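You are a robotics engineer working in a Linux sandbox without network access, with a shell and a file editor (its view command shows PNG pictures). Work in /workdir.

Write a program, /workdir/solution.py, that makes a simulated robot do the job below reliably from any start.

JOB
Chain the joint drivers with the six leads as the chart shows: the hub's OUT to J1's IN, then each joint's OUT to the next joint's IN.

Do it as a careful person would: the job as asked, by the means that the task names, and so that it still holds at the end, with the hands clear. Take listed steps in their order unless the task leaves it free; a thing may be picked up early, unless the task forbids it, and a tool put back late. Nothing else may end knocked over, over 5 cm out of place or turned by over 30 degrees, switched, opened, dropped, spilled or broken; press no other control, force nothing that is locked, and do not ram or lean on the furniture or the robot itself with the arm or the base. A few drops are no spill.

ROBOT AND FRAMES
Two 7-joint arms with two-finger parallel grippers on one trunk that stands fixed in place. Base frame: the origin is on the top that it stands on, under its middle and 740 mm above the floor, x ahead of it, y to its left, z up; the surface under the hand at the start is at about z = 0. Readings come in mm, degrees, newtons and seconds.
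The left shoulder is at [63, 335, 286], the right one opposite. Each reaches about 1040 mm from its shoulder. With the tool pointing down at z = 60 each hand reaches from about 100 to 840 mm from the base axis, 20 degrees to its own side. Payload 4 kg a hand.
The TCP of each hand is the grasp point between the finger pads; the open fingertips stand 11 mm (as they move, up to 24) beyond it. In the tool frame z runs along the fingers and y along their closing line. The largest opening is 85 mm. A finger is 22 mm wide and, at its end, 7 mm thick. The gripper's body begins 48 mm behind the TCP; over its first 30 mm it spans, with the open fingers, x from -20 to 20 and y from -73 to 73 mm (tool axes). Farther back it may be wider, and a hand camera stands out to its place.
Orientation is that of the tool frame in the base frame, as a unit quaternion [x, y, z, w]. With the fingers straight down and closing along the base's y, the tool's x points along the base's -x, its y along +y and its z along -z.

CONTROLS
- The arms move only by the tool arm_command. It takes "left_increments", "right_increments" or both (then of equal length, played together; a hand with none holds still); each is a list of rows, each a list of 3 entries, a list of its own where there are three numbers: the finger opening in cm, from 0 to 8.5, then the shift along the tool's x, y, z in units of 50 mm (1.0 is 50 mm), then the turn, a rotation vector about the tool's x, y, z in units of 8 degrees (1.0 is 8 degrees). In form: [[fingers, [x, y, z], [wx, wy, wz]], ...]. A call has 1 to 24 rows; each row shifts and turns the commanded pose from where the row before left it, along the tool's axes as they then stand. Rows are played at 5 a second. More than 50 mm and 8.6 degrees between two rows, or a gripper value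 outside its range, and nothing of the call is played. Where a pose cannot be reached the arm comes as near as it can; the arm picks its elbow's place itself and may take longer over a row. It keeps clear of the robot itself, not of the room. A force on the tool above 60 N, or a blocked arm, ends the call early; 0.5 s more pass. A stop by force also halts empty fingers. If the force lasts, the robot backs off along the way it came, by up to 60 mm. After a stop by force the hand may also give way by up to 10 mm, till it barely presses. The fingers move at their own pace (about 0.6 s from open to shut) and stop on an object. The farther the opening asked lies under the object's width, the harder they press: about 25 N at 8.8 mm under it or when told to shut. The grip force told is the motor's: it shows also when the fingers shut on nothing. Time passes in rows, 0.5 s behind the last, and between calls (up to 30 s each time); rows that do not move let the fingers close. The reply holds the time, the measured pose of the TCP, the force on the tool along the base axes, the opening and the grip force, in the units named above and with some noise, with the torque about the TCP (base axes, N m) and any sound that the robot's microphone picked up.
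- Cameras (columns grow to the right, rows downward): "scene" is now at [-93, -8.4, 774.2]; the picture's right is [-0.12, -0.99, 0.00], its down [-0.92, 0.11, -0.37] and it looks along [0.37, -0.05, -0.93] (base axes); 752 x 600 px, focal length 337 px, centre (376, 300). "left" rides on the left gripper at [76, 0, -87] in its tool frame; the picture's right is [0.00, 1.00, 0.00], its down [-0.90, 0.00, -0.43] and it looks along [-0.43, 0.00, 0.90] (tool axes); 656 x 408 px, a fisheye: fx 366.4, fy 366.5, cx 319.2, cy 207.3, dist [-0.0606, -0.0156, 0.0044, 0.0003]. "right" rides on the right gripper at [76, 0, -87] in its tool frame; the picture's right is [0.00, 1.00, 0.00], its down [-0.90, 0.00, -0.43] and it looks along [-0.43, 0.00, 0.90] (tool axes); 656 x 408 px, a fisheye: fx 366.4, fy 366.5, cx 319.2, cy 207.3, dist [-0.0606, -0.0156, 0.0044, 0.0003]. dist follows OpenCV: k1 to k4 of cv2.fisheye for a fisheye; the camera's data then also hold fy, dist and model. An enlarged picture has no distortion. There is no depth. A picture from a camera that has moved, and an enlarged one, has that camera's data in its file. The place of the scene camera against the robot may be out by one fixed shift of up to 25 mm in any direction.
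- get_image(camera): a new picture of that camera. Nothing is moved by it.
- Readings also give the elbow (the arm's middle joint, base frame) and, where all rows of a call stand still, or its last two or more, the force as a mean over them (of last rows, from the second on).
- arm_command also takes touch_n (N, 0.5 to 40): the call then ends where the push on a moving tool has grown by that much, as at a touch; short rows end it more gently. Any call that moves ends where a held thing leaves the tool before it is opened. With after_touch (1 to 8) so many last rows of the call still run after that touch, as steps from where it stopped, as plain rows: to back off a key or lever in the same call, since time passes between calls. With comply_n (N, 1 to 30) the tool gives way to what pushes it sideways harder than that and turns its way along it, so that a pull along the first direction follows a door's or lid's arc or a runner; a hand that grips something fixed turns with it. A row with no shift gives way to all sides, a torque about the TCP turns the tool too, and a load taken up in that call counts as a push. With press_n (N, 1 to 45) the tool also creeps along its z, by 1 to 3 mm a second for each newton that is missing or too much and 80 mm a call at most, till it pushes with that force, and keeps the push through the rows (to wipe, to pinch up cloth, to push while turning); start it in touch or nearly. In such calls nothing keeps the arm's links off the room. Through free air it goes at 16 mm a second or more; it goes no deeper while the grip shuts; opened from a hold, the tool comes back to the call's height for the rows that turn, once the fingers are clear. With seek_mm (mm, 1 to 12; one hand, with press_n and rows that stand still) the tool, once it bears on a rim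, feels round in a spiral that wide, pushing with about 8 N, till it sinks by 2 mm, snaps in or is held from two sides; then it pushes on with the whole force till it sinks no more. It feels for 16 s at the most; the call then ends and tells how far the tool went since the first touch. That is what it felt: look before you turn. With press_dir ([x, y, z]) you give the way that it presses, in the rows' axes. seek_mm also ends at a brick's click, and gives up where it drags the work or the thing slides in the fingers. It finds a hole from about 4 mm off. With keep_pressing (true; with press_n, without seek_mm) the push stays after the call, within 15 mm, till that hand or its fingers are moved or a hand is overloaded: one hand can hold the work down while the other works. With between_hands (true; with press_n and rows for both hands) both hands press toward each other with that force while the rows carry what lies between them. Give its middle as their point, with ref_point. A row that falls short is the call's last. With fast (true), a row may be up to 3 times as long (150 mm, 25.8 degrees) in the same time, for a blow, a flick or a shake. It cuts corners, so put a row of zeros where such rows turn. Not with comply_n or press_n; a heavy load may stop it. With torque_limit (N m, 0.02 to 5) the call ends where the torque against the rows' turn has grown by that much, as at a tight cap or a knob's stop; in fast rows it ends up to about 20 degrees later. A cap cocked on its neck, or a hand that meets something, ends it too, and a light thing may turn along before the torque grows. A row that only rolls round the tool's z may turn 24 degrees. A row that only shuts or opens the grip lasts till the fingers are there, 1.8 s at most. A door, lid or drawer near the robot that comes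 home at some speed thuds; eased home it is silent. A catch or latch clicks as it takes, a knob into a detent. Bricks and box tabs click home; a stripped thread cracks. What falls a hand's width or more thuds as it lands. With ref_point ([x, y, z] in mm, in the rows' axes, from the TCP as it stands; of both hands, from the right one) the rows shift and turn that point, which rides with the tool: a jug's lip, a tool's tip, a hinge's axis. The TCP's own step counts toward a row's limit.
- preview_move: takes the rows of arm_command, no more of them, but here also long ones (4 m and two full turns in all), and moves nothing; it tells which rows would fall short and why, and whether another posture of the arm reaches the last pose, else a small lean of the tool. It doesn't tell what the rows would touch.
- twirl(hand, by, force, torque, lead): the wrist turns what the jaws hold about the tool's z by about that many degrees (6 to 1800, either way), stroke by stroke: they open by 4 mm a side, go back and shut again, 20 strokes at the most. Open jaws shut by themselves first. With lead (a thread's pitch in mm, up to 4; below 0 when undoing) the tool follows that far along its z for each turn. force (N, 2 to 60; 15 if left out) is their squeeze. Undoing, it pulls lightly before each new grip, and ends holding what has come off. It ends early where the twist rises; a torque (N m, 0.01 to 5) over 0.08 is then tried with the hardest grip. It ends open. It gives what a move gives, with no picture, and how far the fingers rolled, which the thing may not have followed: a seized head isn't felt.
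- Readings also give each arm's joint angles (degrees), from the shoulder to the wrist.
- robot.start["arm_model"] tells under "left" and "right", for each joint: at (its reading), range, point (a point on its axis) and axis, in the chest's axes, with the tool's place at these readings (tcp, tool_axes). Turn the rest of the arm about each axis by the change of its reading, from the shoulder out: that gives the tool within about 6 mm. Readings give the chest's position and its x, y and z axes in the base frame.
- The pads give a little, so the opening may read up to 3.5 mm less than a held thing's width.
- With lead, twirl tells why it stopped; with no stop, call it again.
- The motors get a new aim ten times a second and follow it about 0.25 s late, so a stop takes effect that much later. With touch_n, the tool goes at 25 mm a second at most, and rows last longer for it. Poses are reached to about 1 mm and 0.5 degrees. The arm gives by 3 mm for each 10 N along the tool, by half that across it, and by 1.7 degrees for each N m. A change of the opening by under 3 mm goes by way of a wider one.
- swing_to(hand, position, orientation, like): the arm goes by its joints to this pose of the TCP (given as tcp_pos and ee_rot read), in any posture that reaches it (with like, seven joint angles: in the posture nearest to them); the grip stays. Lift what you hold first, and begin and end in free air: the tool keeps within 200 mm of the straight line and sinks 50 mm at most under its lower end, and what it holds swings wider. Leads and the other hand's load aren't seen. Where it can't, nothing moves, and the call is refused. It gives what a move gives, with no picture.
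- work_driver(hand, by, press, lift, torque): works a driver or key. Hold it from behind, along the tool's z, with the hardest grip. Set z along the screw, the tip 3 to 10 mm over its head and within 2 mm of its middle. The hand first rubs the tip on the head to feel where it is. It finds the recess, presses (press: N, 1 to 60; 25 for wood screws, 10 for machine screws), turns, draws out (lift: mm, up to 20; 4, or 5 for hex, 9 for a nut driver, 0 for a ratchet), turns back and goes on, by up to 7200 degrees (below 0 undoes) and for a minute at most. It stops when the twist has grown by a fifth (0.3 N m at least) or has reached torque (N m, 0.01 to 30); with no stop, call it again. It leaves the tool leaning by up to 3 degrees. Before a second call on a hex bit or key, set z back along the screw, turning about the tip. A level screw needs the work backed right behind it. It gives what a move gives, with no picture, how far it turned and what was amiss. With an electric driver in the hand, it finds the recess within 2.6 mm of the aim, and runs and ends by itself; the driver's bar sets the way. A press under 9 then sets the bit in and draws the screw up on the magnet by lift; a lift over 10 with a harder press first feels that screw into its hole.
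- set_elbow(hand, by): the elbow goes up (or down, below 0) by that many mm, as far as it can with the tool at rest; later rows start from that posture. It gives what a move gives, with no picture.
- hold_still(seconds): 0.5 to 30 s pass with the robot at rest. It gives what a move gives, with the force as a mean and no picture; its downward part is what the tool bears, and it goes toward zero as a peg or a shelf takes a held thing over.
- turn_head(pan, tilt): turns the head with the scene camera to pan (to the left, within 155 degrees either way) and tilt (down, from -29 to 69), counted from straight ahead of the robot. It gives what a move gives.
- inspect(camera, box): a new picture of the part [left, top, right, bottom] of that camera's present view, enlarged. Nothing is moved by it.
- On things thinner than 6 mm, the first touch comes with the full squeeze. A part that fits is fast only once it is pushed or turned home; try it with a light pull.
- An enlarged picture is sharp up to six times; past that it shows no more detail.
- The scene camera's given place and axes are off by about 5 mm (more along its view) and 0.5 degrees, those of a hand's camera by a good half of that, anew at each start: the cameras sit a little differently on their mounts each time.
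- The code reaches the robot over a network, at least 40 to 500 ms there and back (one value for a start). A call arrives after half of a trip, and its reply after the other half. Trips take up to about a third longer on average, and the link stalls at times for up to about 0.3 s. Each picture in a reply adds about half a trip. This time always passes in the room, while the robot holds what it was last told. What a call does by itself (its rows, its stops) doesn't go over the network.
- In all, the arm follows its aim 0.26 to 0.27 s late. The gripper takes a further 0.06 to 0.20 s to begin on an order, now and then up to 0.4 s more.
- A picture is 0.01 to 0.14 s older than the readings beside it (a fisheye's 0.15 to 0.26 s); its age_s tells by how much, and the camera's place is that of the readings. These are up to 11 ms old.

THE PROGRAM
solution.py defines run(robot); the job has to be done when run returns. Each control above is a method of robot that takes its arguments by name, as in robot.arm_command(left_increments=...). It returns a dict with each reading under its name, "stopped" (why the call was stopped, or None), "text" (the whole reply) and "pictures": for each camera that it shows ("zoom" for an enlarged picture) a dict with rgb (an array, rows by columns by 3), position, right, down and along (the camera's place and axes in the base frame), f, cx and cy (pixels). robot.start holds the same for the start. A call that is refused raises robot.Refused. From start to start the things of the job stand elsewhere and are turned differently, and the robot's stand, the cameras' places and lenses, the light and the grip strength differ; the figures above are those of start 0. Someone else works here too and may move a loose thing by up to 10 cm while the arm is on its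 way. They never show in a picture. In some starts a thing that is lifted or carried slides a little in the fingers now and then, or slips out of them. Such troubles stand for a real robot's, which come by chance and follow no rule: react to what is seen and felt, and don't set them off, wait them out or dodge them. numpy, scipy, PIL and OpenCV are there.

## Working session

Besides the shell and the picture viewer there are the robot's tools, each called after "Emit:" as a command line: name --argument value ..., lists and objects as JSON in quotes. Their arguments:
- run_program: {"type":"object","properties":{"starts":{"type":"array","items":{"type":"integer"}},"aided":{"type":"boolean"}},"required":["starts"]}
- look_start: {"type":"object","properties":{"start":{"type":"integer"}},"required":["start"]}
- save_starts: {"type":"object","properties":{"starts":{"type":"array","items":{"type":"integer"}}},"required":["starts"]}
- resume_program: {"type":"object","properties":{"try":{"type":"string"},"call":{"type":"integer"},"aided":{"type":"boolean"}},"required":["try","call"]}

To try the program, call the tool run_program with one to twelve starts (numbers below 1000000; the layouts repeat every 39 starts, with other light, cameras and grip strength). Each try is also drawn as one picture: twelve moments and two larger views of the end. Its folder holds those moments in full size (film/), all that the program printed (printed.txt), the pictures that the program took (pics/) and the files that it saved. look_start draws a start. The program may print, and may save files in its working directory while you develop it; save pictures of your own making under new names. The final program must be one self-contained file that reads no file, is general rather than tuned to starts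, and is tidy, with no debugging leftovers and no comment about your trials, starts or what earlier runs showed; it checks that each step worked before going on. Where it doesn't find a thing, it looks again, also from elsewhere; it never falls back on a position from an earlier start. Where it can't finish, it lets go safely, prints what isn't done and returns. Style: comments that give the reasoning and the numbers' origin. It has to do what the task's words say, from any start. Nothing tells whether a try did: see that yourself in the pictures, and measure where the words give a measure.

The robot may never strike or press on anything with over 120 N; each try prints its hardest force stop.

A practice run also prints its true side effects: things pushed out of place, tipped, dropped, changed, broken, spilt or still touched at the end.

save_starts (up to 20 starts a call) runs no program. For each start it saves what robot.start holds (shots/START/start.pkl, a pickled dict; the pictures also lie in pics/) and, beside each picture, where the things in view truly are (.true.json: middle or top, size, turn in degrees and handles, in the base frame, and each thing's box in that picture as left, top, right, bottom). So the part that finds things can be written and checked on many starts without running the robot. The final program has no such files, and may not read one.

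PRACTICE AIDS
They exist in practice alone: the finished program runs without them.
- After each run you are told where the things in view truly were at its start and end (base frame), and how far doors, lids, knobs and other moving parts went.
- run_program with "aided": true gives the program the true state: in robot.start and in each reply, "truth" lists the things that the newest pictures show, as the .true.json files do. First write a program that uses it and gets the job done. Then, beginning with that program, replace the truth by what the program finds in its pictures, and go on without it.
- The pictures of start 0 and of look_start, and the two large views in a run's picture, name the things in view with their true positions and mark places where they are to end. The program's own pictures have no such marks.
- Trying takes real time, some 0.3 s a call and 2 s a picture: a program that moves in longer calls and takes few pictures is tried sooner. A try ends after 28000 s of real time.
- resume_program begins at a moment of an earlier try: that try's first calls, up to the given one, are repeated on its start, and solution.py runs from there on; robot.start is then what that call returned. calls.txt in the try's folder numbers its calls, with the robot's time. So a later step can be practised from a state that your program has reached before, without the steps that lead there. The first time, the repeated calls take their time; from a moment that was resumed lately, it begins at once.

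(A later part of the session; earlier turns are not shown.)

```bash
cd /workdir && sed -n 1,350p src/p4_job.py
```

```text
# ---------------------------------------------------------------------------- the job

# One way to handle a plug. If it isn't direct, the plug is only brought to where it is handier.
Move = namedtuple("Move", "cost arm plug handle socket grip direct")


class Job:
    # Loose plugs travel with their axis this high: over the seated ones and their cables.
    CARRY_Z = 72.0
    # From this height a whole lead, 370 mm long when it hangs, clears them too.
    FETCH_Z = 410.0
    # A lead that lies this far from its link would drag its other plug through them.
    FAR = 280.0
    # A plain move costs 5 and one among hanging cables 50. A second plug that takes more than this is stuck.
    PATIENCE = 110.0

    def __init__(self, robot):
        self.robot, self.readings = robot, robot.start
        self.arms = [Arm(self, "right"), Arm(self, "left")]
        self.arm = None         # the arm at work; the other one is parked
        self.hands = self.arms  # the arms that may take the present lead from where it lies
        self.row = None
        self.loose = {colour: [] for colour in LEADS}   # the loose plugs as last seen
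        self.seated = {}        # socket: colour of the plug that is home in it
        self.leads = {}         # link: colour of its lead
        self.tried = []         # the moves so far, so that one which changed nothing isn't repeated
        self.laid = []          # likewise the spots on which plugs were laid down
        self.pushes = {}        # socket: the arms and grips that suit it
        self.effort = 0.0       # the cost of the moves since a plug last went in
        self.rolls = 0          # how often a plug was found on its side
        self.sounds = []

    def call(self, control, **arguments):
        self.readings = getattr(self.robot, control)(**arguments)
        self.sounds += [line for line in self.readings["text"].splitlines() if line.startswith("heard")]
        return self.readings

    def heard(self, sound):
        """Whether that sound has come since it was last asked for."""
        count = len(self.sounds)
        self.sounds = [line for line in self.sounds if sound not in line]
        return len(self.sounds) < count

    def enlarge(self, camera, picture, points, margin):
        """An enlarged picture of the part of this one that holds the points."""
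        pixels, size = picture.pixel(points), picture.rgb.shape[1::-1]
        low = np.clip(pixels.min(0) - margin, 0, np.subtract(size, 40))
        high = np.clip(pixels.max(0) + margin, low + 40, size)
        reply = self.robot.inspect(camera=camera, box=[int(v) for v in (*low, *high)])
        return Picture(reply["pictures"]["zoom"], picture.eye - picture.data["position"])

    def use(self, arm):
        """Bring this arm in, after parking the other."""
        if arm is self.arm:
            return
        if self.arm is not None and not self.arm.park():
            raise GaveUp(f"the {self.arm.hand} arm can't get out of the way")
        self.arm = arm
        if not arm.unpark():
            raise GaveUp(f"the {arm.hand} arm can't get to the bench")

    def look_from(self, pose):
        """A picture from this pose over the bench, or from as near to it as the hand gets."""
        # Each arm works best across the trunk.
        if self.arm is None or pose.point[1] * self.arm.side > 200:
            self.use(self.arms[0] if pose.point[1] > 0 else self.arms[1])
        arm, middle = self.arm, np.array([240, -100 * self.arm.side, pose.point[2] + 20])
        arm.rise(110)
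        arm.opening = 85.0
        for share in np.linspace(0, 1, 9):
            view = shifted(pose, share * (middle - pose.point))
            way = arm.route(view) if arm.may_reach(view, 12) else None
            if way is not None:
                break
        else:
            arm.rise(300)
            arm.unpark()
            way = []
        arm.go(*way, view)
        return arm.picture()

    def look_down(self, x, y, height, pitch=15):
        """A picture with the camera over this point. Leant by 15 degrees it looks nearly straight down."""
        pose = Pose(np.array([max(x, 90), y, height]), 0, pitch)
        return self.look_from(shifted(pose, -tool_axes(pose) @ CAMERA))

    def look_at_row(self, aside, height=150):
        """Over the boxes' fronts the sockets show in the middle of the picture, clear of the fingers."""
        return self.look_from(Pose(self.row.point(-10, aside, height), self.row.yaw, 0))

    # ------------------------------------------------------------------ finding things

    def read_labels(self):
        """The rough row and the scene picture that it was read from."""
        for head in (None, (0, 62), (-20, 55), (20, 55)):
            if head:
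                self.call("turn_head", pan=head[0], tilt=head[1])
            whole = Picture(self.robot.get_image(camera="scene")["pictures"]["scene"])
            scene = self.enlarge("scene", whole, [(x, y, 0) for x in (0, 400) for y in (-480, 380)], 5)
            rough = read_row(scene) or read_row(whole)
            if rough:
                return rough, scene
        raise GaveUp("the labels of the boxes can't be read")

    def measure_row(self):
        """Measure the sockets with both hands' cameras, which calibrates these as well."""
        for height in (150, 190):
            sightings = []
            for arm in self.arms[::-1]:
                self.use(arm)
                arm.calibrate()
                pictures = [self.look_at_row(-across * arm.side - self.row.middle[1], height) for across in (-110, 30, 170)]
                error = -SIGHT / SIGHT[2] * height_error(pictures, self.row)
                arm.camera_error += error
                for picture in pictures:
                    picture.eye += arm.axes @ error
                    sightings += find_sockets(picture, self.row).items()
            row = fit_row(self.row, sightings)
            if row:
                return row
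        raise GaveUp("the sockets can't be made out")

    def find_things(self):
        self.row, scene = self.read_labels()
        row = self.measure_row()
        # The row also shows how far the scene camera is out, so its picture gives the leads' places.
        scene.eye, self.row = scene.eye + row.middle - self.row.middle, row
        finder = self.finder(scene, (90, -50), (380, 1000))
        for colour in LEADS:
            self.loose[colour] = finder.find(colour, 1.0)[:2]
            if not self.loose[colour]:
                self.locate(colour)

    def finder(self, picture, middle, size, step=1.0):
        """A PlugFinder for the bench, blind to the boxes, the seated plugs and the robot itself."""
        plan = Plan(picture, (*middle, LYING_Z), size, step)
        plan.hide([self.row.point(x, y, z) for x in (0, 65) for y in (-320, 320) for z in (0, BOX_TOP)])
        for socket in self.seated:
            plan.hide(on_plug(self.row.seated(socket), corners((-30, 0, 9, 9, 7, 7))))
        ring = FOOT_RADIUS * np.array([turn("z", angle)[:, 0] for angle in range(0, 360, 30)])
        for foot in FEET:
            plan.hide(np.vstack([foot + ring, foot + ring + (0, 0, 30)]))
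        if picture.eye[2] > BRACKET[1][2] + 30:
            plan.hide([(x, y, z) for x, _, _ in BRACKET for _, y, _ in BRACKET for _, _, z in BRACKET])
        if picture.eye[2] < 600:
            for outline in self.arm.finger_outlines():
                plan.hide(outline)
        return PlugFinder(plan, wood_tint(picture, self.row))

    def locate(self, colour):
        """A lead's loose plugs and the view that shows them; it looks further till it has them."""
        face, wanted = self.row.middle[0], 2 - list(self.seated.values()).count(colour)
        # A lead that hasn't been seen yet is most likely hidden by the mast.
        expected = np.mean([p.y for p in self.loose[colour]] or 0.0)
        sweep = sorted(range(-300, 301, 150), key=lambda y: abs(y - expected))
        # Upright, the camera sees to the foot of the boxes; leant by 35 degrees it looks back past the mast.
        views = ([(face - 105, expected, 15), (face - 80, expected - 60, 0), (150, expected + 60, 35)]
                 + [(x, y, pitch) for x, pitch in ((face - 105, 15), (150, 35), (face - 80, 0)) for y in sweep])
        best = [], None
        for count, (x, y, pitch) in enumerate(views):
            finder = self.finder(self.look_down(x, y, 320, pitch), (110, y), (380, 600))
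            best = max(best, (finder.find(colour)[:wanted], finder), key=lambda found: len(found[0]))
            if len(best[0]) == wanted or best[0] and count >= 2:
                self.loose[colour] = best[0]
                return best
        raise GaveUp(f"no loose {colour} plug can be found")

    def look_closely(self, plug):
        """The plug seen from straight above, where hanging cables show in their true places, or None."""
        x, y, _ = on_plug(plug, [-25, 0, 0])
        finder = self.finder(self.look_down(x, y, 240), (x - 20, y), (240, 300), 0.7)
        near = [p for p in finder.find(plug.colour, 0.25) if gap(p, plug) < 20]
        return self.clutter(finder, min(near, key=lambda p: gap(p, plug))) if near else None

    def clutter(self, finder, plug):
        # A lead that is plugged in keeps within 70 mm of its two sockets, left and right.
        spans = {colour: self.span(link) + (-70, 70)
                 for link, colour in self.leads.items() if any(socket in self.seated for socket in link)}
        return Clutter(finder, plug, spans)

    def span(self, link):
        return np.sort([self.row.seated(socket).y for socket in link])

    def buried(self, plug, link):
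        """Under how many of the links before this one a plug lies; one just beside it counts in part."""
        # A lead that is plugged in reaches about 150 mm out from the boxes.
        near = np.clip((self.row.local(place(plug))[0] + 190) / 40, 0, 1)
        return near * sum(np.clip(min(plug.y - low, high - plug.y) / 50 + 0.7, 0, 1)
                          for low, high in map(self.span, LINKS[:LINKS.index(link)]))

    def travel(self, link, colour):
        return abs(np.mean([p.y for p in self.loose[colour]]) - self.span(link).mean())

    def choose_lead(self, link):
        """The free lead for this link, such that the leads still to come don't get buried under it.

        That matters more than a short way: a buried lead is hard to grip and ends up woven into the others.
        """
        links = [other for other in LINKS if other not in self.leads]
        colours = [colour for colour in LEADS if colour not in self.leads.values()]

        def cost(other, colour):
            way = self.travel(other, colour) / self.FAR
            buried = np.mean([self.buried(plug, other) for plug in self.loose[colour]])
            # For the last link the bench is free, so a far lead can be lifted out and brought over whole.
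            return 0.2 + buried / 2 if way > 1 and other == LINKS[-1] else 2 * way ** 4 + buried

        _, choice = linear_sum_assignment([[cost(other, colour) for colour in colours] for other in links])
        return colours[choice[links.index(link)]]

    def proud(self, picture, socket, colour):
        """How far the plug in this socket stands out from home, or None if there is none."""
        home = self.row.seated(socket, colour)
        plan = Plan(picture, body_middle(home), (90, 60), 0.5, home.heading)
        return PlugFinder(plan, wood_tint(picture, self.row)).proud(home)

    # ------------------------------------------------------------------ planning a move

    def grips(self, clutter):
        """(cost, handle, grip) for the ways to grip a lying plug."""
        plug, options = clutter.plug, []
        vain = [move for move in self.tried if gap(move.plug, plug) < 10]
        for handle, back in clutter.holds():
            tips = on_plug(handle, [-back, 0, 0])
            # A poor fit means that the plug lies askew or on its twin; then the cable is the safer hold.
            base = 4 + back / 20 if back > REAR else 4 * (back < 8) + 12 * (plug.score < 0.6)
            base += sum(5 * (np.linalg.norm(on_plug(m.handle, [-m.grip.back, 0, 0]) - tips) < 12) for m in vain)
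            for pitch, wide in product((0, 10, -10, 15, 22, -20, 30, 40, 50), (True, False)):
                cost = base + clutter.in_the_way(handle, Grip(back, pitch, False, wide))
                for grip in (Grip(back, pitch, False, wide), Grip(back, pitch, True, wide)):
                    again = sum(2 * (m.grip[1:3] == grip[1:3]) + (m.grip.wide == wide) for m in vain)
                    options.append((cost + grip.awkwardness + again, handle, grip))
        return options

    def approach(self, grip, handle):
        """Poses from above the hanging cables down to the grasp."""
        return [drawn_back(grip.pose(handle), mm) for mm in (60, 30, 0)]

    def gets_at(self, arm, grip, handle, margin=0.0):
        return all(arm.may_reach(pose, margin) and is_clear(pose, self.row, self.seated, grip.opening)
                   for pose in self.approach(grip, handle))

    def carry(self, grip, plug, goal):
        """Poses that lift a held plug, carry it and lower it to the goal."""
        lift = self.CARRY_Z - plug.z
        up = drawn_back(grip.pose(plug), lift) if grip.pitch > 25 else shifted(grip.pose(plug), [0, 0, lift])
        return [up, grip.pose(goal._replace(z=self.CARRY_Z)), grip.pose(goal)]

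    def before(self, socket):
        """A plug lined up with the socket, its nose 5 mm short of it."""
        return drawn_out(self.row.seated(socket), 17)

    def inserts(self, arm, grip, socket):
        """Whether this grip suits the push into the socket; the nose jams if it leans."""
        poses = [grip.pose(self.before(socket)), grip.pose(self.row.seated(socket))]
        return grip.on_body and all(arm.may_reach(pose) and is_clear(pose, self.row) for pose in poses)

    def hemmed(self, plug):
        """How closely a lying plug is shut in between the boxes and a seated plug, from 0 to 1."""
        ahead, left, _ = self.row.local(place(plug))
        nearest = min((abs(left - self.row.aside(socket)) for socket in self.seated), default=np.inf)
        return np.clip((ahead + 70) / 25, 0, 1) * np.clip((90 - nearest) / 30, 0, 1)

    def pairings(self, plugs, link, far):
        """(plug, socket, cost). The lead's left leg goes to the left, so that it doesn't twist into a loop."""
        sockets = sorted((s for s in link if s not in self.seated), key=self.row.aside)
        if len(plugs) < len(sockets):
            sockets = [min(sockets, key=lambda s: abs(self.row.seated(s).y - plugs[0].y))]
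        if len(plugs) == 1:
            return [(plugs[0], sockets[0], 0.0)]
        # The legs are compared half way to the bend, since the plugs themselves may lie crossed.
        plugs = sorted(plugs, key=lambda p: drawn_out(p, 85).y)
        pairings = []
        for plug, twin, socket, outward in zip(plugs, plugs[::-1], sockets, (-1, 1)):
            # The first plug has to draw away from its twin, or it pushes that one ahead of it and ends up over it.
            # Even so the twin creeps toward the boxes, which may leave the fingers no room.
            spread = outward * (self.row.seated(socket).y - twin.y)
            cost = np.clip(90 - spread, 0, 120) / 2 + 8 * self.hemmed(twin)
            if far:
                # Carried by its leading leg, a lead trails its other plug toward the open middle of the bench.
                cost = 30.0 * (spread < 0)
            pairings.append((plug, socket, cost))
        return pairings

    def plan(self, choices):
        """The cheapest move that the robot can make, and the way to it, given (clutter, socket, cost)."""
        def hopeless(move):
            return (not self.gets_at(move.arm, move.grip, move.handle)
                    or move.direct and not self.inserts(move.arm, move.grip, move.socket))

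        moves = [Move(cost + extra + 8 * (not direct), arm, clutter.plug, handle, socket, grip, direct)
                 for clutter, socket, extra in choices for cost, handle, grip in self.grips(clutter)
                 for arm in self.hands for direct in {False, grip.on_body}]
        # Only the arm at work can be asked what it reaches. A change of arms takes 15 s, so each weighs more.
        change = 2.5
        while moves := list(dropwhile(hopeless, sorted(moves, key=lambda m: m.cost + change * (m.arm is not self.arm)))):
            _, arm, plug, handle, socket, grip, direct = moves[0]
            change += 3 * (arm is not self.arm)
            self.use(arm)
            path = self.approach(grip, handle)
            if direct:
                path += self.carry(grip, plug, self.before(socket)) + [grip.pose(self.row.seated(socket))]
            way = arm.route(*path)
            if way is not None:
                return moves[0], way
            # Grips that differ only by a few mm along the plug stand or fall together.
            moves = [m for m in moves if (m.arm, m.handle, m.grip[1:3], m.direct) != (arm, handle, grip[1:3], direct)]
        raise GaveUp(f"no hand gets at the {choices[0][0].plug.colour} plug")

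    def pushing_grips(self, socket):
        """(arm, grip) for the ways to push the present lead into the socket, the easiest first."""
        if socket not in self.pushes:
            self.pushes[socket] = [(arm, grip) for grip in PUSHING_GRIPS for arm in self.arms
                                   if self.inserts(arm, grip, socket)]
        return [(arm, grip) for arm, grip in self.pushes[socket] if arm in self.hands]

    def handiness(self, spot, socket):
        """The cost of taking a plug from this spot to the socket."""
        # The margin allows for the plug springing back a little when it is let go.
        return next((grip.awkwardness for arm, grip in self.pushing_grips(socket) or product(self.hands, PUSHING_GRIPS)
                     if self.gets_at(arm, grip, spot, 12)), 25)

    def spots(self, colour, anchor=None):
        """Places for a plug in front of the row. If its twin is plugged in, the cable turns it away from that."""
        points = [self.row.point(ahead, left, LYING_Z) for ahead in range(-35, -136, -20) for left in range(-320, 321, 16)]
        return [Plug(colour, x, y, z, self.row.yaw + (np.clip((y - anchor.y) / 4, -40, 40) if anchor else 0), 0.0)
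                for x, y, z in points]

    # ------------------------------------------------------------------ handling a plug

    def pick(self, move, way):
        """Close the fingers on the plug or its cable. Returns the move as it then stands, or None if they miss."""
        arm, grip = move.arm, move.grip
        above, _, grasp = self.approach(grip, move.handle)
        arm.opening = grip.opening
        if not arm.go(*way, above):
            return None
        # A plug that has been laid down may lie on another one and hide it; fingers low down would take both.
        laid = any(spot.colour == move.plug.colour for spot in self.laid)
        if laid and grip.on_body and arm.go(shifted(grasp, [0, 0, 15]), step=5, touch_n=6):
            arm.fingers(9.0)
            if arm.width > 12:
                arm.fingers(0.0)
                return move._replace(direct=False)
            arm.fingers(grip.opening)
        if not arm.go(grasp, step=5, touch_n=6):
            if 5 < arm.point[2] - grasp.point[2] < 10 and not grip.on_cable:
                # A fingertip stands on a plug. Feeling round for the gap shifts that plug, and maybe this one.
                arm.press(DOWN[:, 2], 6, 1.0, seek_mm=5)
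                arm.go(grasp, step=5, touch_n=6)
```

```bash
cd /workdir && sed -n 350,700p src/p4_job.py
```

```text
                arm.go(grasp, step=5, touch_n=6)
                move = move._replace(direct=False)
            high = arm.point[2] - grasp.point[2]
            if high > (3 if grip.on_cable else 5):
                return None
            move = move._replace(grip=grip._replace(high=high), direct=move.direct and high < 3.5)
        arm.fingers(0.0)
        # The body measures 13 by 15 mm and 19.6 across its corners. One cable reads up to 3.5 mm, two over 6.
        return move if (0.5 < arm.width < 4.8 if grip.on_cable else 8.0 < arm.width < 20.5) else None

    def slide_out(self, move, clutter):
        """Slide the held plug over the bench, out from under other leads. Returns the move from there on."""
        _, arm, plug, handle, socket, grip, _ = move
        options = []
        for angle in range(-100, 101, 25):
            for length in (20, 35, 50, 70):
                dx, dy, _ = -length * turn("z", handle.heading + angle)[:, 0]
                spot, goal = (p._replace(x=p.x + dx, y=p.y + dy) for p in (plug, handle))
                if self.gets_at(arm, grip, goal):
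                    # Pulled sideways by a long stretch of cable, the plug lags behind.
                    cost = clutter.in_the_way(handle, grip._replace(wide=False), goal) + abs(angle) * grip.back / 2000
                    cost += (clutter.covers(spot, grip.back) / 5 if move.direct
                             else self.handiness(spot, socket) + clutter.crowding(spot))
                    options.append((cost + length / 30, spot, goal._replace(z=LYING_Z + 2)))
        for _, spot, goal in sorted(options)[:6]:
            if arm.allows(grip.pose(goal)):
                arm.go(grip.pose(goal), step=5, touch_n=7)
                return move._replace(plug=spot, handle=goal)
        return move

    def let_go(self):
        """Open just wide enough to clear the plug and draw back, feeling for a cable on a finger."""
        arm = self.arm
        arm.fingers(max(arm.opening, OPENING))
        goal = drawn_back(arm.pose, 60)
        for _ in range(3):
            if arm.go(goal, step=5, touch_n=5):
                return
            # Giving way to its pull slackens the cable, so that it drops off the opened fingers.
            pull = arm.reading("contact_force") * (1, 1, 0)
            give = 12 * pull / max(np.linalg.norm(pull), 1.0)
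            arm.opening = 45.0
            arm.go(shifted(arm.pose, give), step=4, touch_n=7)
            goal = shifted(goal, give)
        arm.go(goal, step=5)

    def insert(self, grip, socket):
        """Push the held plug, which stands before the socket, home. True if it snapped in."""
        arm, before = self.arm, self.before(socket)
        self.heard("snap")
        # A cable that runs over another lead lifts its plug's tail, so a nose that points down is allowed for
        # first. The tip of such a nose lay 2 mm low, on the bench; that of one which lay on something was high.
        for tilt, rise, seek in ((0, 0, None), (0, 2, 4), (9, 0, 8), (-9, -5, 5)):
            pose = pivoted(grip.pose(before), before, "y", -tilt)
            pose = shifted(pose if not tilt or arm.allows(pose) else grip.pose(before), [0, 0, rise])
            arm.go(pose, step=4)
            # The nose rubs with about 11 N and latches below 20 N.
            arm.press(self.row.ahead, 22, 2.4, **({"seek_mm": seek} if seek else {}))
            # The nose meets the box after 5 mm.
            entered = (arm.point - pose.point) @ self.row.ahead > 9
            if self.heard("snap") or entered and self.ease_in(socket):
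                return True
            arm.go(pose, step=4)
            if entered:
                break
        return False

    def ease_in(self, socket):
        """Free a nose that has wedged part way in, as one does that is over 5 degrees askew. True if it snaps."""
        arm, mouth = self.arm, drawn_out(self.row.seated(socket), NOSE[1])
        # Rocked the one way, the plug lines up; rocked the other way, the socket turns it in the pads.
        for angle in (-11, 11):
            rocked = (pivoted(arm.pose, mouth, "y", share * angle) for share in (1, 0.5))
            pose = next(filter(arm.allows, rocked), None)
            if pose is not None:
                arm.press(self.row.ahead, 24, 0.8, [pose, arm.pose])
                if self.heard("snap"):
                    return True
        # At this force it creeps in the pads, which leaves it free to line up.
        arm.press(self.row.ahead, 38, 1.6)
        return self.heard("snap")

    def put_down(self, move, clutter, twin, roll=0):
        """Lay the held plug on a free spot from which one grip takes it on to the socket.

        The twin is the lead's other plug. With a roll, the plug is turned about its length on the way.
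        """
        _, arm, plug, handle, socket, grip, _ = move
        link = next(link for link in LINKS if socket in link)
        side = np.sign(self.row.seated(socket).y - self.span(link).mean())

        def cost(spot):
            # Crossing its twin would twist the lead, and crossing other leads may wind it round them.
            crossed = max(0.0, 40 - side * (spot.y - twin.y)) / 3 + clutter.crossed(spot) / 30
            again = sum(5 * (gap(spot, other) < 25) for other in self.laid if other.colour == plug.colour)
            return self.handiness(spot, socket) + clutter.crowding(spot) + crossed + again + gap(spot, plug) / 60

        # A hand that leans steeply, as it must by the mast, would meet the boxes; it rights itself on the way.
        leans = [grip] + [grip._replace(pitch=pitch) for pitch in (22, 10) if 0 < grip.pitch - pitch <= 30]
        # The cable between the boots is about 300 mm long.
        options = [(cost(spot) + (grip.pitch - lean.pitch) / 15, spot, lean)
                   for spot in self.spots(plug.colour, twin if twin.z > 20 else None) + [drawn_out(clutter.plug, 15)]
                   for lean in leans
                   if max(gap(spot, plug), gap(spot, twin)) < 220 and self.gets_at(arm, lean, spot)]
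        for _, spot, lean in sorted(options)[:25] + [(0, handle, grip)]:
            # A rolled hand's lower finger hangs 10 mm under the plug.
            low = spot._replace(z=LYING_Z + (11 if roll else 1))
            across = [self.carry(grip, handle, low)[0], lean.pose(low._replace(z=self.CARRY_Z))]
            down = [pivoted(lean.pose(p), p, "x", roll) for p in (low._replace(z=self.CARRY_Z), low)]
            if arm.allows(*across, *down) and is_clear(down[-1], self.row, self.seated):
                # Fingers that stand too wide may hold another lead's cable as well.
                arm.go(*across, down[0], **({"step": 5, "touch_n": 7} if roll else {"step": 20}))
                arm.go(down[1], step=5, touch_n=5)
                self.loose[plug.colour] = [spot]
                self.laid.append(spot)
                return

    def fetch(self, move, link):
        """Lift a whole lead by the held plug, carry it over the others and let it down by its link.

        If the move is direct, the plug itself stays in the air, and the move from there on is returned.
        """
        _, arm, plug, handle, socket, grip, direct = move
        other, self.hands = link[socket == link[0]], self.arms
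        side = np.sign(self.row.aside(other) - self.row.aside(socket))

        def landings(spot):
            """Where the plugs come to lie: the lead takes its U again, and that springs back and round."""
            ends = [(other, 55, 98, 52)] if direct else [(other, 92, 58, 37), (socket, 18, 6, 20)]
            return [(spot._replace(x=spot.x - back, y=spot.y + side * aside, heading=spot.heading + side * angle), goal)
                    for goal, back, aside, angle in ends]

        def cost(spot):
            total = sum(self.handiness(*landing) for landing in landings(spot))
            # The U's legs come down 46 mm apart, and should keep 50 mm from the seated plugs. Other leads' loops
            # begin 100 mm from the boxes, and beyond the row's ends there may be no bench.
            for leg, goal in [(spot._replace(y=spot.y + 46 * side), other)] + [(spot, socket)] * (not direct):
                ahead, left, _ = self.row.local(place(leg))
                total += (sum(max(0.0, 50 - abs(left - self.row.aside(s))) for s in self.seated)
                          + max(0.0, -55 - ahead) / 4 + max(0.0, abs(left) - 330) + gap(leg, self.before(goal)) / 60)
            return total

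        def descents(spot):
            # The hanging plug meets the bench first, and must not swing onto the boxes.
            over = [grip.pose(drawn_out(spot, 25)._replace(z=z)) for z in (self.FETCH_Z, 250)]
            if direct:
                return [over + [grip.pose(self.before(socket)._replace(y=spot.y, z=self.CARRY_Z))]]
            # A plug that is only let go may as well hang its nose, if the arm has to lean more than it did.
            leans = [grip._replace(pitch=grip.pitch + more) for more in (0, 10, 20, 30)]
            return [over + [lean.pose(spot._replace(z=z)) for z in (self.CARRY_Z, LYING_Z + 1)]
                    for lean in leans if self.gets_at(arm, lean, spot)]

        options = [(spot, path) for spot in self.spots(plug.colour) if gap(spot, self.before(socket)) < 200
                   for path in descents(spot) if all(map(arm.may_reach, path))]
        top = plug._replace(x=200, y=np.clip(plug.y, -170, 170), z=self.FETCH_Z, heading=0)
        lift = [self.carry(grip, handle, top)[0], grip.pose(top)]
        for spot, path in sorted(options, key=lambda option: cost(option[0]))[:40]:
            if not arm.allows(*lift, *path):
                continue
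            if not arm.go(*lift, step=5, touch_n=7):
                # The lead has caught on another one.
                arm.go(lift[0], grip.pose(handle._replace(z=LYING_Z + 3)), step=5, touch_n=7)
                return None
            self.loose[plug.colour] = [end for end, _ in landings(spot)]
            arm.go(path[0], step=12)
            arm.play(arm.still(10))
            arm.go(*path[1:3], step=12)
            if direct:
                low = self.before(socket)._replace(colour=plug.colour, y=spot.y, z=self.CARRY_Z)
                return move._replace(plug=low, handle=low)
            arm.go(path[3], step=5, touch_n=5)
            break
        return None

    def plug_in(self, link):
        """One attempt to get one more end of this link's lead into its socket."""
        colour = self.leads[link]
        plugs, survey = self.locate(colour)
        far = self.travel(link, colour) > self.FAR and not any(socket in self.seated for socket in link)
        # Only the arm on the link's own side reaches high enough over it to let a whole lead down.
        self.hands = [arm for arm in self.arms if not far or arm.side * self.span(link).mean() > 0]
        planned, _ = self.plan([(self.clutter(survey, plug), socket, cost)
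                                for plug, socket, cost in self.pairings(plugs, link, far)])
        self.effort += planned.cost + 5
        around = self.clutter(survey, planned.plug)
        clutter = self.look_closely(planned.plug)
        if clutter is None:
            if not any(gap(move.plug, planned.plug) < 5 for move in self.tried):
                self.tried.append(planned)
                return
            # It hasn't been moved, as two surveys agree; the close view just doesn't show it.
            clutter = around
        move, way = self.plan([(clutter, planned.socket, 0.0)])
        self.tried.append(move)
        twins = [plug for plug in plugs if plug is not planned.plug]
        twin = (twins + [self.row.seated(s) for s in link if s != move.socket])[0]
        move = self.pick(move, way)
        self.finish(move, move is not None and self.deliver(move, link, far, twin, clutter, around))

    def finish(self, move, snapped):
        self.let_go()
        if snapped:
            self.seated[move.socket], self.effort = move.plug.colour, 0.0
            self.check([move.socket])

    def deliver(self, move, link, far, twin, clutter, around):
        """Take the plug that has just been gripped to its socket, or else to a handier place. True if it is in."""
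        arm, grip, colour = move.arm, move.grip, move.plug.colour
        upright = not grip.on_body or 13.9 < arm.width < 16.5
        direct = move.direct and upright
        # A far lead that is merely dropped by its link lies in a heap, so a few moves are spent on getting a grip
        # that goes right on into the socket.
        rather_wait = (far and not direct and (self.pushing_grips(move.socket) or not grip.on_body)
                       and sum(other.plug.colour == colour for other in self.tried) <= 3)
        # A cable that lies over the plug would ride along, and a plug on a long stretch of cable would dangle.
        if clutter.covers(move.plug, grip.back) > 15 or grip.back > 50:
            move = self.slide_out(move, clutter)
            self.loose[colour] = [move.plug]
            if not grip.on_body or rather_wait:
                return False
        if far and not rather_wait:
            move = self.fetch(move._replace(direct=direct), link)
            if move is None:
                return False
        elif not upright:
            # A lead whose bend stands on edge holds its plugs on their sides. It topples one way or the other.
            self.rolls += 1
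            self.put_down(move, around, twin, roll=45 * (-1) ** self.rolls)
            return False
        elif not move.direct:
            self.put_down(move, around, twin)
            return False
        if self.take_to_socket(move):
            return True
        if arm.width > 1.0:
            here = self.before(move.socket)._replace(colour=colour)
            self.put_down(move._replace(plug=here, handle=here), around, self.loose[colour][0] if far else twin)
        return False

    def take_to_socket(self, move):
        """Carry the held plug to its socket and push it home. True if it snapped in."""
        arm, grip, before = move.arm, move.grip, self.before(move.socket)
        *across, _ = self.carry(grip, move.handle, before)
        return (arm.go(*across, step=20) and arm.go(grip.pose(before), step=5, touch_n=7)
                and arm.width > 10 and self.insert(grip, move.socket))

    def take_hold(self, socket, out, first):
        """Shut the fingers on a plug that stands so many mm out of its socket. Returns the grip, or None."""
        plug = drawn_out(self.row.seated(socket), out)
        for arm, grip in product(sorted(self.arms, key=lambda a: a is not first), PUSHING_GRIPS):
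            if self.inserts(arm, grip, socket):
                self.use(arm)
                arm.opening = OPENING
                above, _, grasp = path = self.approach(grip, plug)
                way = arm.route(*path)
                if way is not None and arm.go(*way, above):
                    arm.go(grasp, step=5, touch_n=6)
                    arm.fingers(0.0)
                    return grip if arm.width > 12 else None
        return None

    def push_home(self, socket, out):
        """Press in a plug that stands out of its socket by so many mm, or else draw it out. True if it is home."""
        grip, home = self.take_hold(socket, out, self.arm), False
        if grip is not None:
            self.heard("snap")
            self.arm.press(self.row.ahead, 22, 2.0)
            # One that only seemed to stand out doesn't snap.
            home = self.heard("snap") or out < 6 or self.ease_in(socket)
            if not home:
                self.arm.go(grip.pose(self.before(socket)), step=4)
        self.let_go()
        return home

    def start_over(self, link):
        """Pull out a lead's first plug and lift the lead by it, to free the second one from where it is stuck."""
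        socket = next(socket for socket in link if socket in self.seated)
        self.effort = 0.0
        grip = self.take_hold(socket, 0.0, max(self.arms, key=lambda arm: arm.side * self.span(link).mean()))
        move = None
        if grip is not None:
            plug = self.before(socket)._replace(colour=self.seated.pop(socket))
            self.arm.go(grip.pose(plug), step=3)
            self.heard("pop")
            move = self.fetch(Move(0.0, self.arm, plug, plug, socket, grip, True), link)
        self.finish(move, move is not None and self.take_to_socket(move))

    def check(self, sockets, popped=False):
        """Look at these seated plugs; press in one that stands out and strike off one that is gone."""
        # The cameras are out by up to 5 mm, so unless something has popped since, a plug's snap counts for more.
        limit, picture, middle = 3 if popped else 6, None, np.inf
        for socket in sorted(sockets, key=self.row.aside):
            aside, colour = self.row.aside(socket), self.seated[socket]
            if abs(aside - middle) > 60:
                middle = aside + (50 if len(sockets) > 1 else 0)
                picture = self.look_at_row(middle)
            out = self.proud(picture, socket, colour)
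            if out is None or out > limit:
                out = self.proud(self.look_at_row(aside, 130), socket, colour)
            if (out is None or out > limit) and not self.push_home(socket, out or 0.0):
                del self.seated[socket]

    def open_links(self):
        return [link for link in LINKS if not all(socket in self.seated for socket in link)]

    def work(self):
        for arm in self.arms[::-1]:
            arm.park()
        self.find_things()
        attempts = dict.fromkeys(LINKS, 0)
        while self.open_links():
            link = self.open_links()[0]
            if link not in self.leads:
                self.leads[link] = self.choose_lead(link)
            attempts[link] += 1
            if attempts[link] > 30:
                raise GaveUp(f"the {self.leads[link]} lead won't go in")
            half_in = any(socket in self.seated for socket in link)
            try:
                if half_in and self.effort > self.PATIENCE:
                    self.start_over(link)
                else:
                    self.plug_in(link)
            except GaveUp:
                if not half_in or self.effort == np.inf:
                    raise
                self.effort = np.inf
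            # A plug that is pulled out pops.
            while self.heard("pop"):
                self.check(list(self.seated), popped=True)
            if not self.open_links():
                self.check(list(self.seated))


def run(robot):
    job = Job(robot)
    try:
        job.work()
    except (GaveUp, robot.Refused) as reason:
        print("Stopped:", reason)
    if job.arm is not None:
        job.let_go()
        job.arm.park()
    missing = [" ".join(socket) for link in LINKS for socket in link if socket not in job.seated]
    print("Not plugged: " + ", ".join(missing) if missing else "The chain is complete.")
```

```bash
cd /workdir && cat src/p2_see.py
```

```text
# ---------------------------------------------------------------------------- seeing

class Picture:
    """One picture with its camera; shift corrects the camera's given place."""

    def __init__(self, data, shift=(0.0, 0.0, 0.0)):
        self.data = data
        self.rgb = np.asarray(data["rgb"])
        self.eye = np.asarray(data["position"], float) + shift
        self.axes = np.array([data["right"], data["down"], data["along"]], float)

    def pixel(self, points):
        d = self.data
        x, y, z = np.moveaxis((np.asarray(points, float) - self.eye) @ self.axes.T, -1, 0)
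        if d.get("dist") is None:
            scale = 1.0 / np.maximum(z, 1e-6)
        else:
            radius = np.maximum(np.hypot(x, y), 1e-9)
            angle = np.minimum(np.arctan2(radius, z), 1.3)
            scale = angle * np.polyval([*d["dist"][::-1], 1.0], angle ** 2) / radius
        return np.stack([d["cx"] + d["f"] * x * scale,
                         d["cy"] + (d.get("fy") or d["f"]) * y * scale], -1)

    def sample(self, points):
        """The colours at a grid of points, and which of the points the picture shows."""
        uv = self.pixel(points).astype(np.float32)
        rgb = cv2.remap(self.rgb, uv[..., 0], uv[..., 1], cv2.INTER_LINEAR)
        height, width = self.rgb.shape[:2]
        seen = (uv >= 1).all(-1) & (uv[..., 0] < width - 2) & (uv[..., 1] < height - 2)
        return rgb.astype(np.float32), seen & rgb.any(-1)


class Plan:
    """A picture redrawn from straight above on a level plane: ahead is up, left is left."""

    def __init__(self, picture, middle, size, step, yaw=0.0):
        self.eye, self.step = picture.eye, step
        self.ahead, self.left = turn("z", yaw).T[:2]
        self.corner = np.asarray(middle, float) + (size[0] * self.ahead + size[1] * self.left) / 2
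        rows, columns = np.mgrid[:int(size[0] / step) + 1, :int(size[1] / step) + 1]
        self.points = self.point(columns, rows)
        self.rgb, self.seen = picture.sample(self.points)

    def point(self, column, row):
        return self.corner - self.step * (np.multiply.outer(row, self.ahead)
                                          + np.multiply.outer(column, self.left))

    def cell(self, points):
        """Where points at any height show in the plan, as (column, row)."""
        rays = np.asarray(points, float) - self.eye
        on_plane = self.eye + rays * ((self.corner[2] - self.eye[2]) / rays[..., 2:])
        return (self.corner - on_plane) @ np.array([self.left, self.ahead]).T / self.step

    def hide(self, points):
        """Leave out what lies within the outline of these points."""
        mask = np.zeros(self.seen.shape, np.uint8)
        cv2.fillConvexPoly(mask, cv2.convexHull(self.cell(points).round().astype(np.int32)), 1)
        self.seen &= mask == 0


def tint(rgb):
    """Two colour ratios and the brightness, as logarithms; the 6 calms the grain in the dark."""
    log = np.log(rgb + 6.0)
    return np.stack([log[..., 0] - log[..., 1], log[..., 2] - log[..., 1], log.mean(-1)], -1)


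def wood_tint(picture, row):
    """The tint of the bench, which fills most of the strip in front of the boxes."""
    plan = Plan(picture, row.point(-120.0, 0.0, 0.0), (200, 700), 3.0, row.yaw)
    values = tint(plan.rgb[plan.seen])
    brownish = (values[:, 0] > 0.05) & (values[:, 0] < 0.4) & (values[:, 1] < -0.08)
    return np.median(values[brownish] if brownish.sum() > 50 else values, axis=0)


def colour_shares(rgb, seen, wood):
    """For each colour, how surely each sample shows it (0 to 1)."""
    values = (tint(rgb) - wood).astype(np.float32)
    distances = []
    for pale, deep in np.array(list(COLOURS.values()), np.float32):
        offset, span = values[..., :2] - pale, deep - pale
        along = np.clip(offset @ span / (span @ span), 0, 1)
        distances.append(((offset - along[..., None] * span) ** 2).sum(-1))
    weights = np.exp((np.min(distances, axis=0) - distances) / (2 * 0.07 ** 2))
    shares = dict(zip(COLOURS, weights / weights.sum(0) * seen))
    # The fingers, the mast and the hub are as colourless as the white lead, but far darker.
    shares["white"] = shares["white"] * np.clip((values[..., 2] + 0.7) / 0.3, 0, 1)
    return shares


class Row:
    """The row of boxes: the middle of its front on the bench, its yaw, its labels from the left."""

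    def __init__(self, middle, yaw, labels):
        self.middle, self.yaw, self.labels = np.array([*middle[:2], 0.0]), yaw, labels
        self.ahead = turn("z", yaw)[:, 0]

    def point(self, ahead, left, z):
        return self.middle + turn("z", self.yaw) @ [ahead, left, z]

    def local(self, point):
        return (np.asarray(point) - self.middle) @ turn("z", self.yaw)

    def aside(self, socket):
        box, port = socket
        offset = 0.0 if box == "HUB" else SOCKET_ASIDE if port == "IN" else -SOCKET_ASIDE
        return (3 - self.labels.index(box)) * BOX_PITCH + offset

    def seated(self, socket, colour=None):
        """A plug as it sits when it is home in this socket."""
        return Plug(colour, *self.point(0.0, self.aside(socket), SOCKET_Z), self.yaw, 1.0)


def label_templates():
    lines = [line.split() for line in FONT.strip().splitlines()]
    hub, letter, *digits = [np.array([[c == "#" for c in line] for line in glyph], np.float32)
                            for glyph in zip(*lines)]
    # The hub's print is light on dark, the drivers' is dark on orange.
    images = [hub] + [1 - np.hstack([letter, digit]) for digit in digits]
    templates = []
    for image in images:
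        margin = 30 - image.shape[1]
        image = np.pad(np.kron(image, np.ones((2, 2), np.float32)), ((1, 1), (margin, margin)),
                       constant_values=float(image is not hub))
        templates.append(cv2.GaussianBlur(image, (0, 0), 1.0))
    return templates


def read_row(picture):
    """Find the seven labels in a scene picture. Returns a rough Row, or None."""
    templates = label_templates()
    for yaw in (0, 8, -8, 16, -16, 24, -24):
        plan = Plan(picture, (320.0, -50.0, BOX_TOP), (400, 1100), 1.0, yaw)
        red = plan.rgb[..., 0] * plan.seen
        matches = np.array([cv2.matchTemplate(red, t, cv2.TM_CCOEFF_NORMED) for t in templates])
        best, spots, scores = matches.max(0), [], []
        for _ in BOXES:
            r, c = np.unravel_index(best.argmax(), best.shape)
            spots.append(plan.point(c + 29.5, r + 16.5))
            scores.append(matches[:, max(r - 3, 0):r + 4, max(c - 5, 0):c + 6].max((1, 2)))
            best[max(r - 30, 0):r + 31, max(c - 55, 0):c + 56] = -1
        order = np.argsort(-np.array(spots) @ plan.left)
        spots, scores = np.array(spots)[order], np.array(scores)[order]
        # Each label occurs once, which settles look-alikes such as 5 and 6.
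        slots, names = linear_sum_assignment(-scores)
        stride, middle = np.polyfit(3 - np.arange(7), spots, 1)
        astray = spots - middle - np.outer(3 - np.arange(7), stride)
        if (scores[slots, names].min() > 0.6 and np.abs(astray).max() < 6
                and abs(np.linalg.norm(stride) - BOX_PITCH) < 6):
            yaw = np.degrees(np.arctan2(-stride[0], stride[1]))
            return Row(middle - LABEL_BEHIND_FACE * turn("z", yaw)[:, 0], yaw,
                       [BOXES[n] for n in names])
    return None


def mount_error(picture, tcp, axes):
    """How far a hand camera really is from its given place, in tool axes, or None.

    The shut fingers show as two grey strips with a dark seam 2 mm wide between them.
    The seam's end is a known point of the tool, so what it seems to be off is the camera's.
    """
    y, z = np.meshgrid(np.arange(-16, 16, 0.1), SEAM_END + np.arange(-28, 20, 0.1))
    rgb, _ = picture.sample(tcp + np.stack([np.full_like(y, PAD_HALF), y, z], -1) @ axes.T)
    light = tint(rgb)[..., 2]
    strip = cv2.blur(light, (41, 1))
    contrast = np.minimum(np.roll(strip, 31, 1), np.roll(strip, -31, 1)) - cv2.blur(light, (19, 1))
    column = 55 + contrast[:200, 55:-55].mean(0).argmax()
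    level = np.median(contrast[:200, column])
    if level < 0.2:
        return None
    end = np.cumsum(np.clip(contrast[:, column], 0, level) - level / 2).argmax()
    error = np.array([0.0, -y[0, column], SEAM_END - z[end, 0]])
    # One point tells nothing about a shift along the line of sight.
    return error - SIGHT * (error @ SIGHT) / (SIGHT @ SIGHT)


def find_sockets(picture, row):
    """The drivers' sockets in a picture taken from above the row, as {socket: place}.

    They show as dark rectangles on orange. The whole pattern is first slid over the
    picture, since the rough row may be 35 mm out; then each rectangle is centred.
    """
    here = row.local(picture.eye)
    plan = Plan(picture, row.point(0.0, here[1], SOCKET_Z), (120, 340), 0.25, row.yaw)
    light = np.log(plan.rgb[..., 0] + 6.0)
    slope = -here[0] / (here[2] - SOCKET_Z)
    size = (np.array([SOCKET_SIZE[0], SOCKET_SIZE[1] * slope]) / plan.step).astype(int) | 1
    inside = cv2.blur(light, tuple(size))
    sides = [np.roll(cv2.blur(light, box), sign * shift, axis) for sign in (-1, 1)
             for box, shift, axis in (((9, size[1]), size[0] // 2 + 8, 1), ((size[0], 5), size[1] // 2 + 5, 0))]
    darker = np.clip(np.min(sides, axis=0) - inside, 0, 1.5) * plan.seen
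    sockets = [(box, port) for box in BOXES[1:] for port in ("IN", "OUT")
               if abs(row.aside((box, port)) - here[1]) < 120]
    if len(sockets) < 2:
        return {}
    cells = [plan.cell(place(row.seated(s))).round().astype(int) for s in sockets]
    reach, wide = int(40 / plan.step), cv2.dilate(darker, np.ones((9, 9)))
    votes = sum(wide[r - reach:r + reach + 1, c - reach:c + reach + 1] for c, r in cells)
    slide = np.array(np.unravel_index(votes.argmax(), votes.shape))[::-1] - reach
    found = {}
    for socket, (c, r) in zip(sockets, cells + slide):
        patch = darker[r - 14:r + 15, c - 14:c + 15]
        if patch.max() > 0.3:
            rows, columns = np.nonzero(patch > 0.85 * patch.max())
            found[socket] = plan.point(c - 14 + columns.mean(), r - 14 + rows.mean())
    return found


def height_error(pictures, row):
    """How much higher than given the camera was for these pictures of the row: the boxes then look too narrow."""
    errors = []
    for picture in pictures:
        found = find_sockets(picture, row)
        errors += [(picture.eye[2] - SOCKET_Z) * (abs(row.aside(a) - row.aside(b)) / np.linalg.norm(found[a] - found[b]) - 1)
                   for a, b in combinations(found, 2) if a[0] != b[0]]
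    return np.clip(np.median(errors), -12, 12) if len(errors) > 3 else 0.0


def fit_row(row, sightings):
    """The row laid through (socket, place) pairs, or None if they are too few or over a third of them disagree."""
    for _ in range(len(sightings) // 3 if len(sightings) >= 8 else 0):
        asides = np.array([row.aside(socket) for socket, _ in sightings])
        places = np.array([point[:2] for _, point in sightings])
        stride = np.polyfit(asides, places, 1)[0]
        stride /= np.linalg.norm(stride)
        middles = places - np.outer(asides, stride)
        astray = np.linalg.norm(middles - np.median(middles, axis=0), axis=1)
        if astray.max() < 2.5:
            return Row(middles.mean(0), np.degrees(np.arctan2(-stride[0], stride[1])), row.labels)
        del sightings[astray.argmax()]
    return None


def corners(part):
    rear, front, rear_w, front_w, rear_h, front_h = part
    return np.array([(x, side * w, up * h) for x, w, h in ((rear, rear_w, rear_h), (front, front_w, front_h))
                     for side in (-1, 1) for up in (-1, 1)])


def on_plug(plug, points):
    """Points given in the plug's axes, in the base frame."""
    c, s = np.cos(np.radians(plug.heading)), np.sin(np.radians(plug.heading))
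    return np.asarray(points, float) @ [[c, s, 0], [-s, c, 0], [0, 0, 1]] + place(plug)


def drawn_out(plug, mm):
    x, y, _ = on_plug(plug, [-mm, 0.0, 0.0])
    return plug._replace(x=x, y=y)


def body_middle(plug):
    return on_plug(plug, [-12.0, 0.0, 0.0])


def gap(plug, other):
    return float(np.linalg.norm((body_middle(plug) - body_middle(other))[:2]))


class PlugFinder:
    """Lays the outline of a plug, as the camera would see it, over the colours of a plan."""

    PARTS = np.array([corners(part) for part in (NOSE, BODY, BOOT, TAIL)])
    HALO = corners((-24.0, 4.0, 12.5, 12.5, 6.5, 6.5))

    def __init__(self, plan, wood):
        self.plan = plan
        self.shares = colour_shares(plan.rgb, plan.seen, wood)

    def outline(self, plug, shapes):
        """Masks of the shapes in a window round the plug, and that window."""
        cells = self.plan.cell(on_plug(plug, shapes))
        limit = self.plan.seen.shape[::-1]
        low = np.clip(np.floor(cells.min((0, 1))).astype(int) - 1, 0, np.subtract(limit, 1))
        high = np.clip(np.ceil(cells.max((0, 1))).astype(int) + 2, low + 1, limit)
        masks = []
        for shape in cells:
            # Drawn three times as fine and shrunk, so that the fit moves by less than a cell.
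            fine = np.zeros(3 * (high - low)[::-1], np.uint8)
            hull = cv2.convexHull(np.round((shape - low) * 48 + 16).astype(np.int32))
            cv2.fillConvexPoly(fine, hull, 255, shift=4)
            masks.append(cv2.resize(fine, tuple(high - low), interpolation=cv2.INTER_AREA)
                         .astype(np.float32) / 255)
        return masks, np.s_[low[1]:high[1], low[0]:high[0]]

    def evidence(self, plug):
        """Square mm that speak for this pose: lead colour on the body, bare metal on the nose."""
        (nose, *rest), window = self.outline(plug, self.PARTS)
        coloured = np.max(rest, axis=0)
        own, wood, metal = (self.shares[name][window] for name in (plug.colour, "wood", "white"))
        nose_fit = metal - wood - (own if plug.colour != "white" else 0)
        total = (coloured * (own - wood)).sum() + 0.7 * (nose * (1 - coloured) * nose_fit).sum()
        return total * self.plan.step ** 2

    def refine(self, plug, finest):
        """Nudge the plug forward, sideways and round its middle while the evidence grows."""
        best, stride = self.evidence(plug), 2.0
        while stride >= finest:
            moved = False
            for forward, left, swing in ((1, 0, 0), (0, 1, 0), (0, 0, 1)):
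                for size in (stride, -stride):
                    # 3 degrees round the body's middle, 12 mm back, are 0.63 mm at the origin.
                    x, y, _ = on_plug(plug, [forward * size, (left + 0.63 * swing) * size, 0])
                    trial = plug._replace(x=x, y=y, heading=wrap(plug.heading + 3 * swing * size))
                    value = self.evidence(trial)
                    if value > best:
                        plug, best, moved = trial, value, True
                        break
            if not moved:
                stride /= 2
        return plug

    def rate(self, plug):
        """The plug with its score: 1 if its colour fills body and boot and the bench surrounds it."""
        (nose, body, boot, _, halo), window = self.outline(plug, np.vstack([self.PARTS, [self.HALO]]))
        own, wood = self.shares[plug.colour][window], self.shares["wood"][window]
        others = sum(self.shares[name][window] for name in LEADS if name != plug.colour)
        if plug.colour != "white":
            # A plug may lie partly under the robot, whose own pale parts could pass for a white one.
            others = others + 0.7 * ~self.plan.seen[window]

        def mean(mask, values):
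            return (mask * values).sum() / max(mask.sum(), 1.0)

        # A cable across the body hides a quarter of it at most, so most of it has to show the colour.
        rim = halo * (1 - np.max([nose, body, boot], axis=0))
        return plug._replace(score=float(
            mean(body, own) * (1 + mean(body, others)) - mean(rim, 1 - wood - others)
            - 0.25 * mean(nose * (1 - body), wood) - 0.3 * mean(boot * (1 - body), 1 - own - others)))

    def find(self, colour, finest=0.5):
        """All plugs of this colour that lie on the plan's plane, the surest first."""
        plan, own = self.plan, self.shares[colour]
        # A body fills a 12 mm square, which no cable does, but not a 40 mm one.
        small, large = (cv2.blur(own, (int(mm / plan.step) | 1,) * 2) for mm in (12, 40))
        thick = np.where(large < 0.62, small, 0)
        found = []
        for _ in range(10):
            r, c = np.unravel_index(thick.argmax(), thick.shape)
            if thick[r, c] < 0.55:
                break
            cv2.circle(thick, (int(c), int(r)), int(14 / plan.step), 0, -1)
            guesses = [Plug(colour, *(plan.point(c, r) + ahead * turn("z", heading)[:, 0]), heading, 0.0)
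                       for heading in range(-180, 180, 20) for ahead in (6, 12, 18)]
            # The two ends look much alike, above all on the white plug, so both ways round are fitted.
            first = max(guesses, key=self.evidence)
            second = max((g for g in guesses if abs(wrap(g.heading - first.heading)) > 120), key=self.evidence)
            found.append(self.rate(max((self.refine(g, finest) for g in (first, second)), key=self.evidence)))
        plugs = []
        for plug in sorted(found, key=lambda p: -p.score):
            if plug.score > 0.45 and all(gap(plug, other) > 14 for other in plugs):
                plugs.append(plug)
        return plugs

    def proud(self, home):
        """How far a plug stands out from its home in a socket, or None if it isn't there."""
        def fit(mm, colours):
            masks, window = self.outline(drawn_out(home, mm), self.PARTS[1:3])
            mask = np.max(masks, axis=0)
            return sum((mask * self.shares[name][window]).sum() for name in colours) / mask.sum()

        out = max(np.arange(-3, 14, 0.5), key=lambda mm: fit(mm, [home.colour]))
        # Another lead may lie over it.
        return float(out) if fit(out, [home.colour]) > 0.3 and fit(out, LEADS) > 0.55 else None

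    def follow(self, plug):
        """Follow the cable from a plug's boot. Returns its course, 5 mm to a step, and where it shows."""
        own = self.shares[plug.colour]
        # Where another lead lies over it, it most likely runs on beneath that one.
        either = own + 0.3 * sum(self.shares[name] for name in LEADS if name != plug.colour)
        course, shows, heading = [on_plug(plug, [-30.0, 0.0, 2.0 - LYING_Z])], [False], plug.heading
        bends = np.arange(-40, 41, 4)
        while len(course) < 26:
            ways = -np.array([turn("z", heading + bend)[:, 0] for bend in bends])
            cells = self.plan.cell(course[-1] + np.arange(3, 14)[:, None, None] * ways).astype(np.float32)
            values = cv2.remap(either, cells[..., 0], cells[..., 1], cv2.INTER_LINEAR).mean(0)
            best = (cv2.blur(values, (1, 5)).ravel() - np.abs(bends) / 400).argmax()
            if values[best] < 0.15:
                break
            heading += bends[best]
            course.append(course[-1] + 5 * ways[best])
            shows.append(values[best] > 0.55)
        return np.array(course), shows


class Clutter:
    """What lies round one plug, apart from that plug and its own stretch of cable.

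    The cable of a lead that is plugged in hangs up to 42 mm over the bench. Caught between the
    fingers it hooks on the pads and tears its plug out, so it counts for much more than a loose one.
    """

    def __init__(self, finder, plug, spans):
        self.finder, self.plug, plan = finder, plug, finder.plan
        self.course, self.shows = finder.follow(plug)
        # The plug's outline is taken 2 mm wide all round, for its blurred edge.
        swollen = np.array([corners(np.add(part, (-2, 2, 2, 2, 0, 0))) for part in (NOSE, BODY, BOOT)])
        parts, window = finder.outline(plug, swollen)
        nose, itself = np.zeros((2, *plan.seen.shape), np.uint8)
        nose[window], itself[window] = parts[0] > 0.5, np.max(parts, axis=0) > 0.5
        cv2.polylines(itself, [plan.cell(self.course).round().astype(np.int32)], False, 1, round(9 / plan.step))

        def wider_than(mm, layer):
            return cv2.morphologyEx(layer.astype(np.uint8), cv2.MORPH_OPEN, np.ones((round(mm / plan.step),) * 2)) > 0

        self.loose, self.hanging = np.zeros((2, *plan.seen.shape), bool)
        for name in LEADS:
            # The nose is as colourless as the white lead.
            shows = (finder.shares[name] > 0.6) & ((itself if name == plug.colour else nose * (name == "white")) == 0)
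            # A colour fringe is thinner than a cable's 4 mm, a patch of glare wider than a plug's 15.
            shows = wider_than(2, shows) & ~wider_than(30, shows)
            low, high = spans.get(name, (0, 0))
            hangs = (plan.points[..., 1] > low) & (plan.points[..., 1] < high)
            self.hanging |= shows & hangs
            self.loose |= shows & ~hangs
        self.plugs = wider_than(9, self.loose | self.hanging)

    def holds(self):
        """(handle, back) for each place to grip: the body, the nose, and the cable every 10 mm.

        On the cable, the handle is where the plug would lie if the cable ran straight on from there.
        """
        holds = [(self.plug, back) for back in (14, 17, 20, REAR, 3, -12)]
        for i in range(3, len(self.course) - 2, 2):
            if all(self.shows[i - 1:i + 1]):
                dx, dy, _ = self.course[i - 2] - self.course[i + 2]
                handle = Plug(self.plug.colour, *self.course[i, :2], LYING_Z, np.degrees(np.arctan2(dy, dx)), 0.0)
                holds.append((drawn_out(handle, -30 - 5 * i), 30 + 5 * i))
        return holds

    def area(self, layer, points):
        """Square mm of a layer that show within the outline of these points."""
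        (mask,), window = self.finder.outline(Plug(None, 0.0, 0.0, 0.0, 0.0, 0.0), np.array([points]))
        return float((mask * layer[window]).sum()) * self.finder.plan.step ** 2

    def in_the_way(self, handle, grip, goal=None):
        """The cost of what the fingers meet as they come down for this grip and then slide to the goal."""
        def space(half_width, top):
            lean = np.tan(np.radians(grip.pitch))
            box = [(x - grip.back + lean * z, y, z - LYING_Z)
                   for x in (-13, 13) for y in (-half_width, half_width) for z in (4, top)]
            return np.vstack([on_plug(end, box) for end in (handle, goal or handle)])

        # On the body the tips pass over loose cables beside it; on the cable they would pinch them.
        inner = grip.opening / 2
        return (min(self.area(self.hanging, space(inner + 5, 42)), 80) / 2.5
                + self.area(self.loose, space(inner + 4 if grip.on_cable else 7, 12)) / 8
                + self.area(self.plugs, space(inner + 9, 12)) / 5)

    def covers(self, plug, back):
        """Square mm of other leads that lie over the plug ahead of fingers that grip this far back."""
        box = [(x, y, z) for x in (max(11 - back, BOOT[0]), 12) for y in (-10, 10) for z in (0, 30)]
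        flat = np.multiply(box, (1, 0.6, 0.2))
        return self.area(self.hanging, on_plug(plug, box)) + self.area(self.loose, on_plug(plug, flat))

    def crossed(self, spot):
        """Square mm of hanging cable in a strip from the plug to this spot."""
        return self.area(self.hanging, np.vstack([on_plug(p, corners(BODY)) for p in (self.plug, spot)]))

    def crowding(self, spot):
        """The cost of picking the plug up again from this spot."""
        unseen = self.area(~self.finder.plan.seen, on_plug(spot, corners((-34, 12, 12, 12, 0, 0))))
        near = self.area(self.loose | self.hanging, on_plug(spot, corners((-40, 14, 26, 26, 0, 0))))
        return self.in_the_way(spot, Grip(17, 0, False)) + self.covers(spot, 17) / 10 + near / 100 + unseen / 200
```

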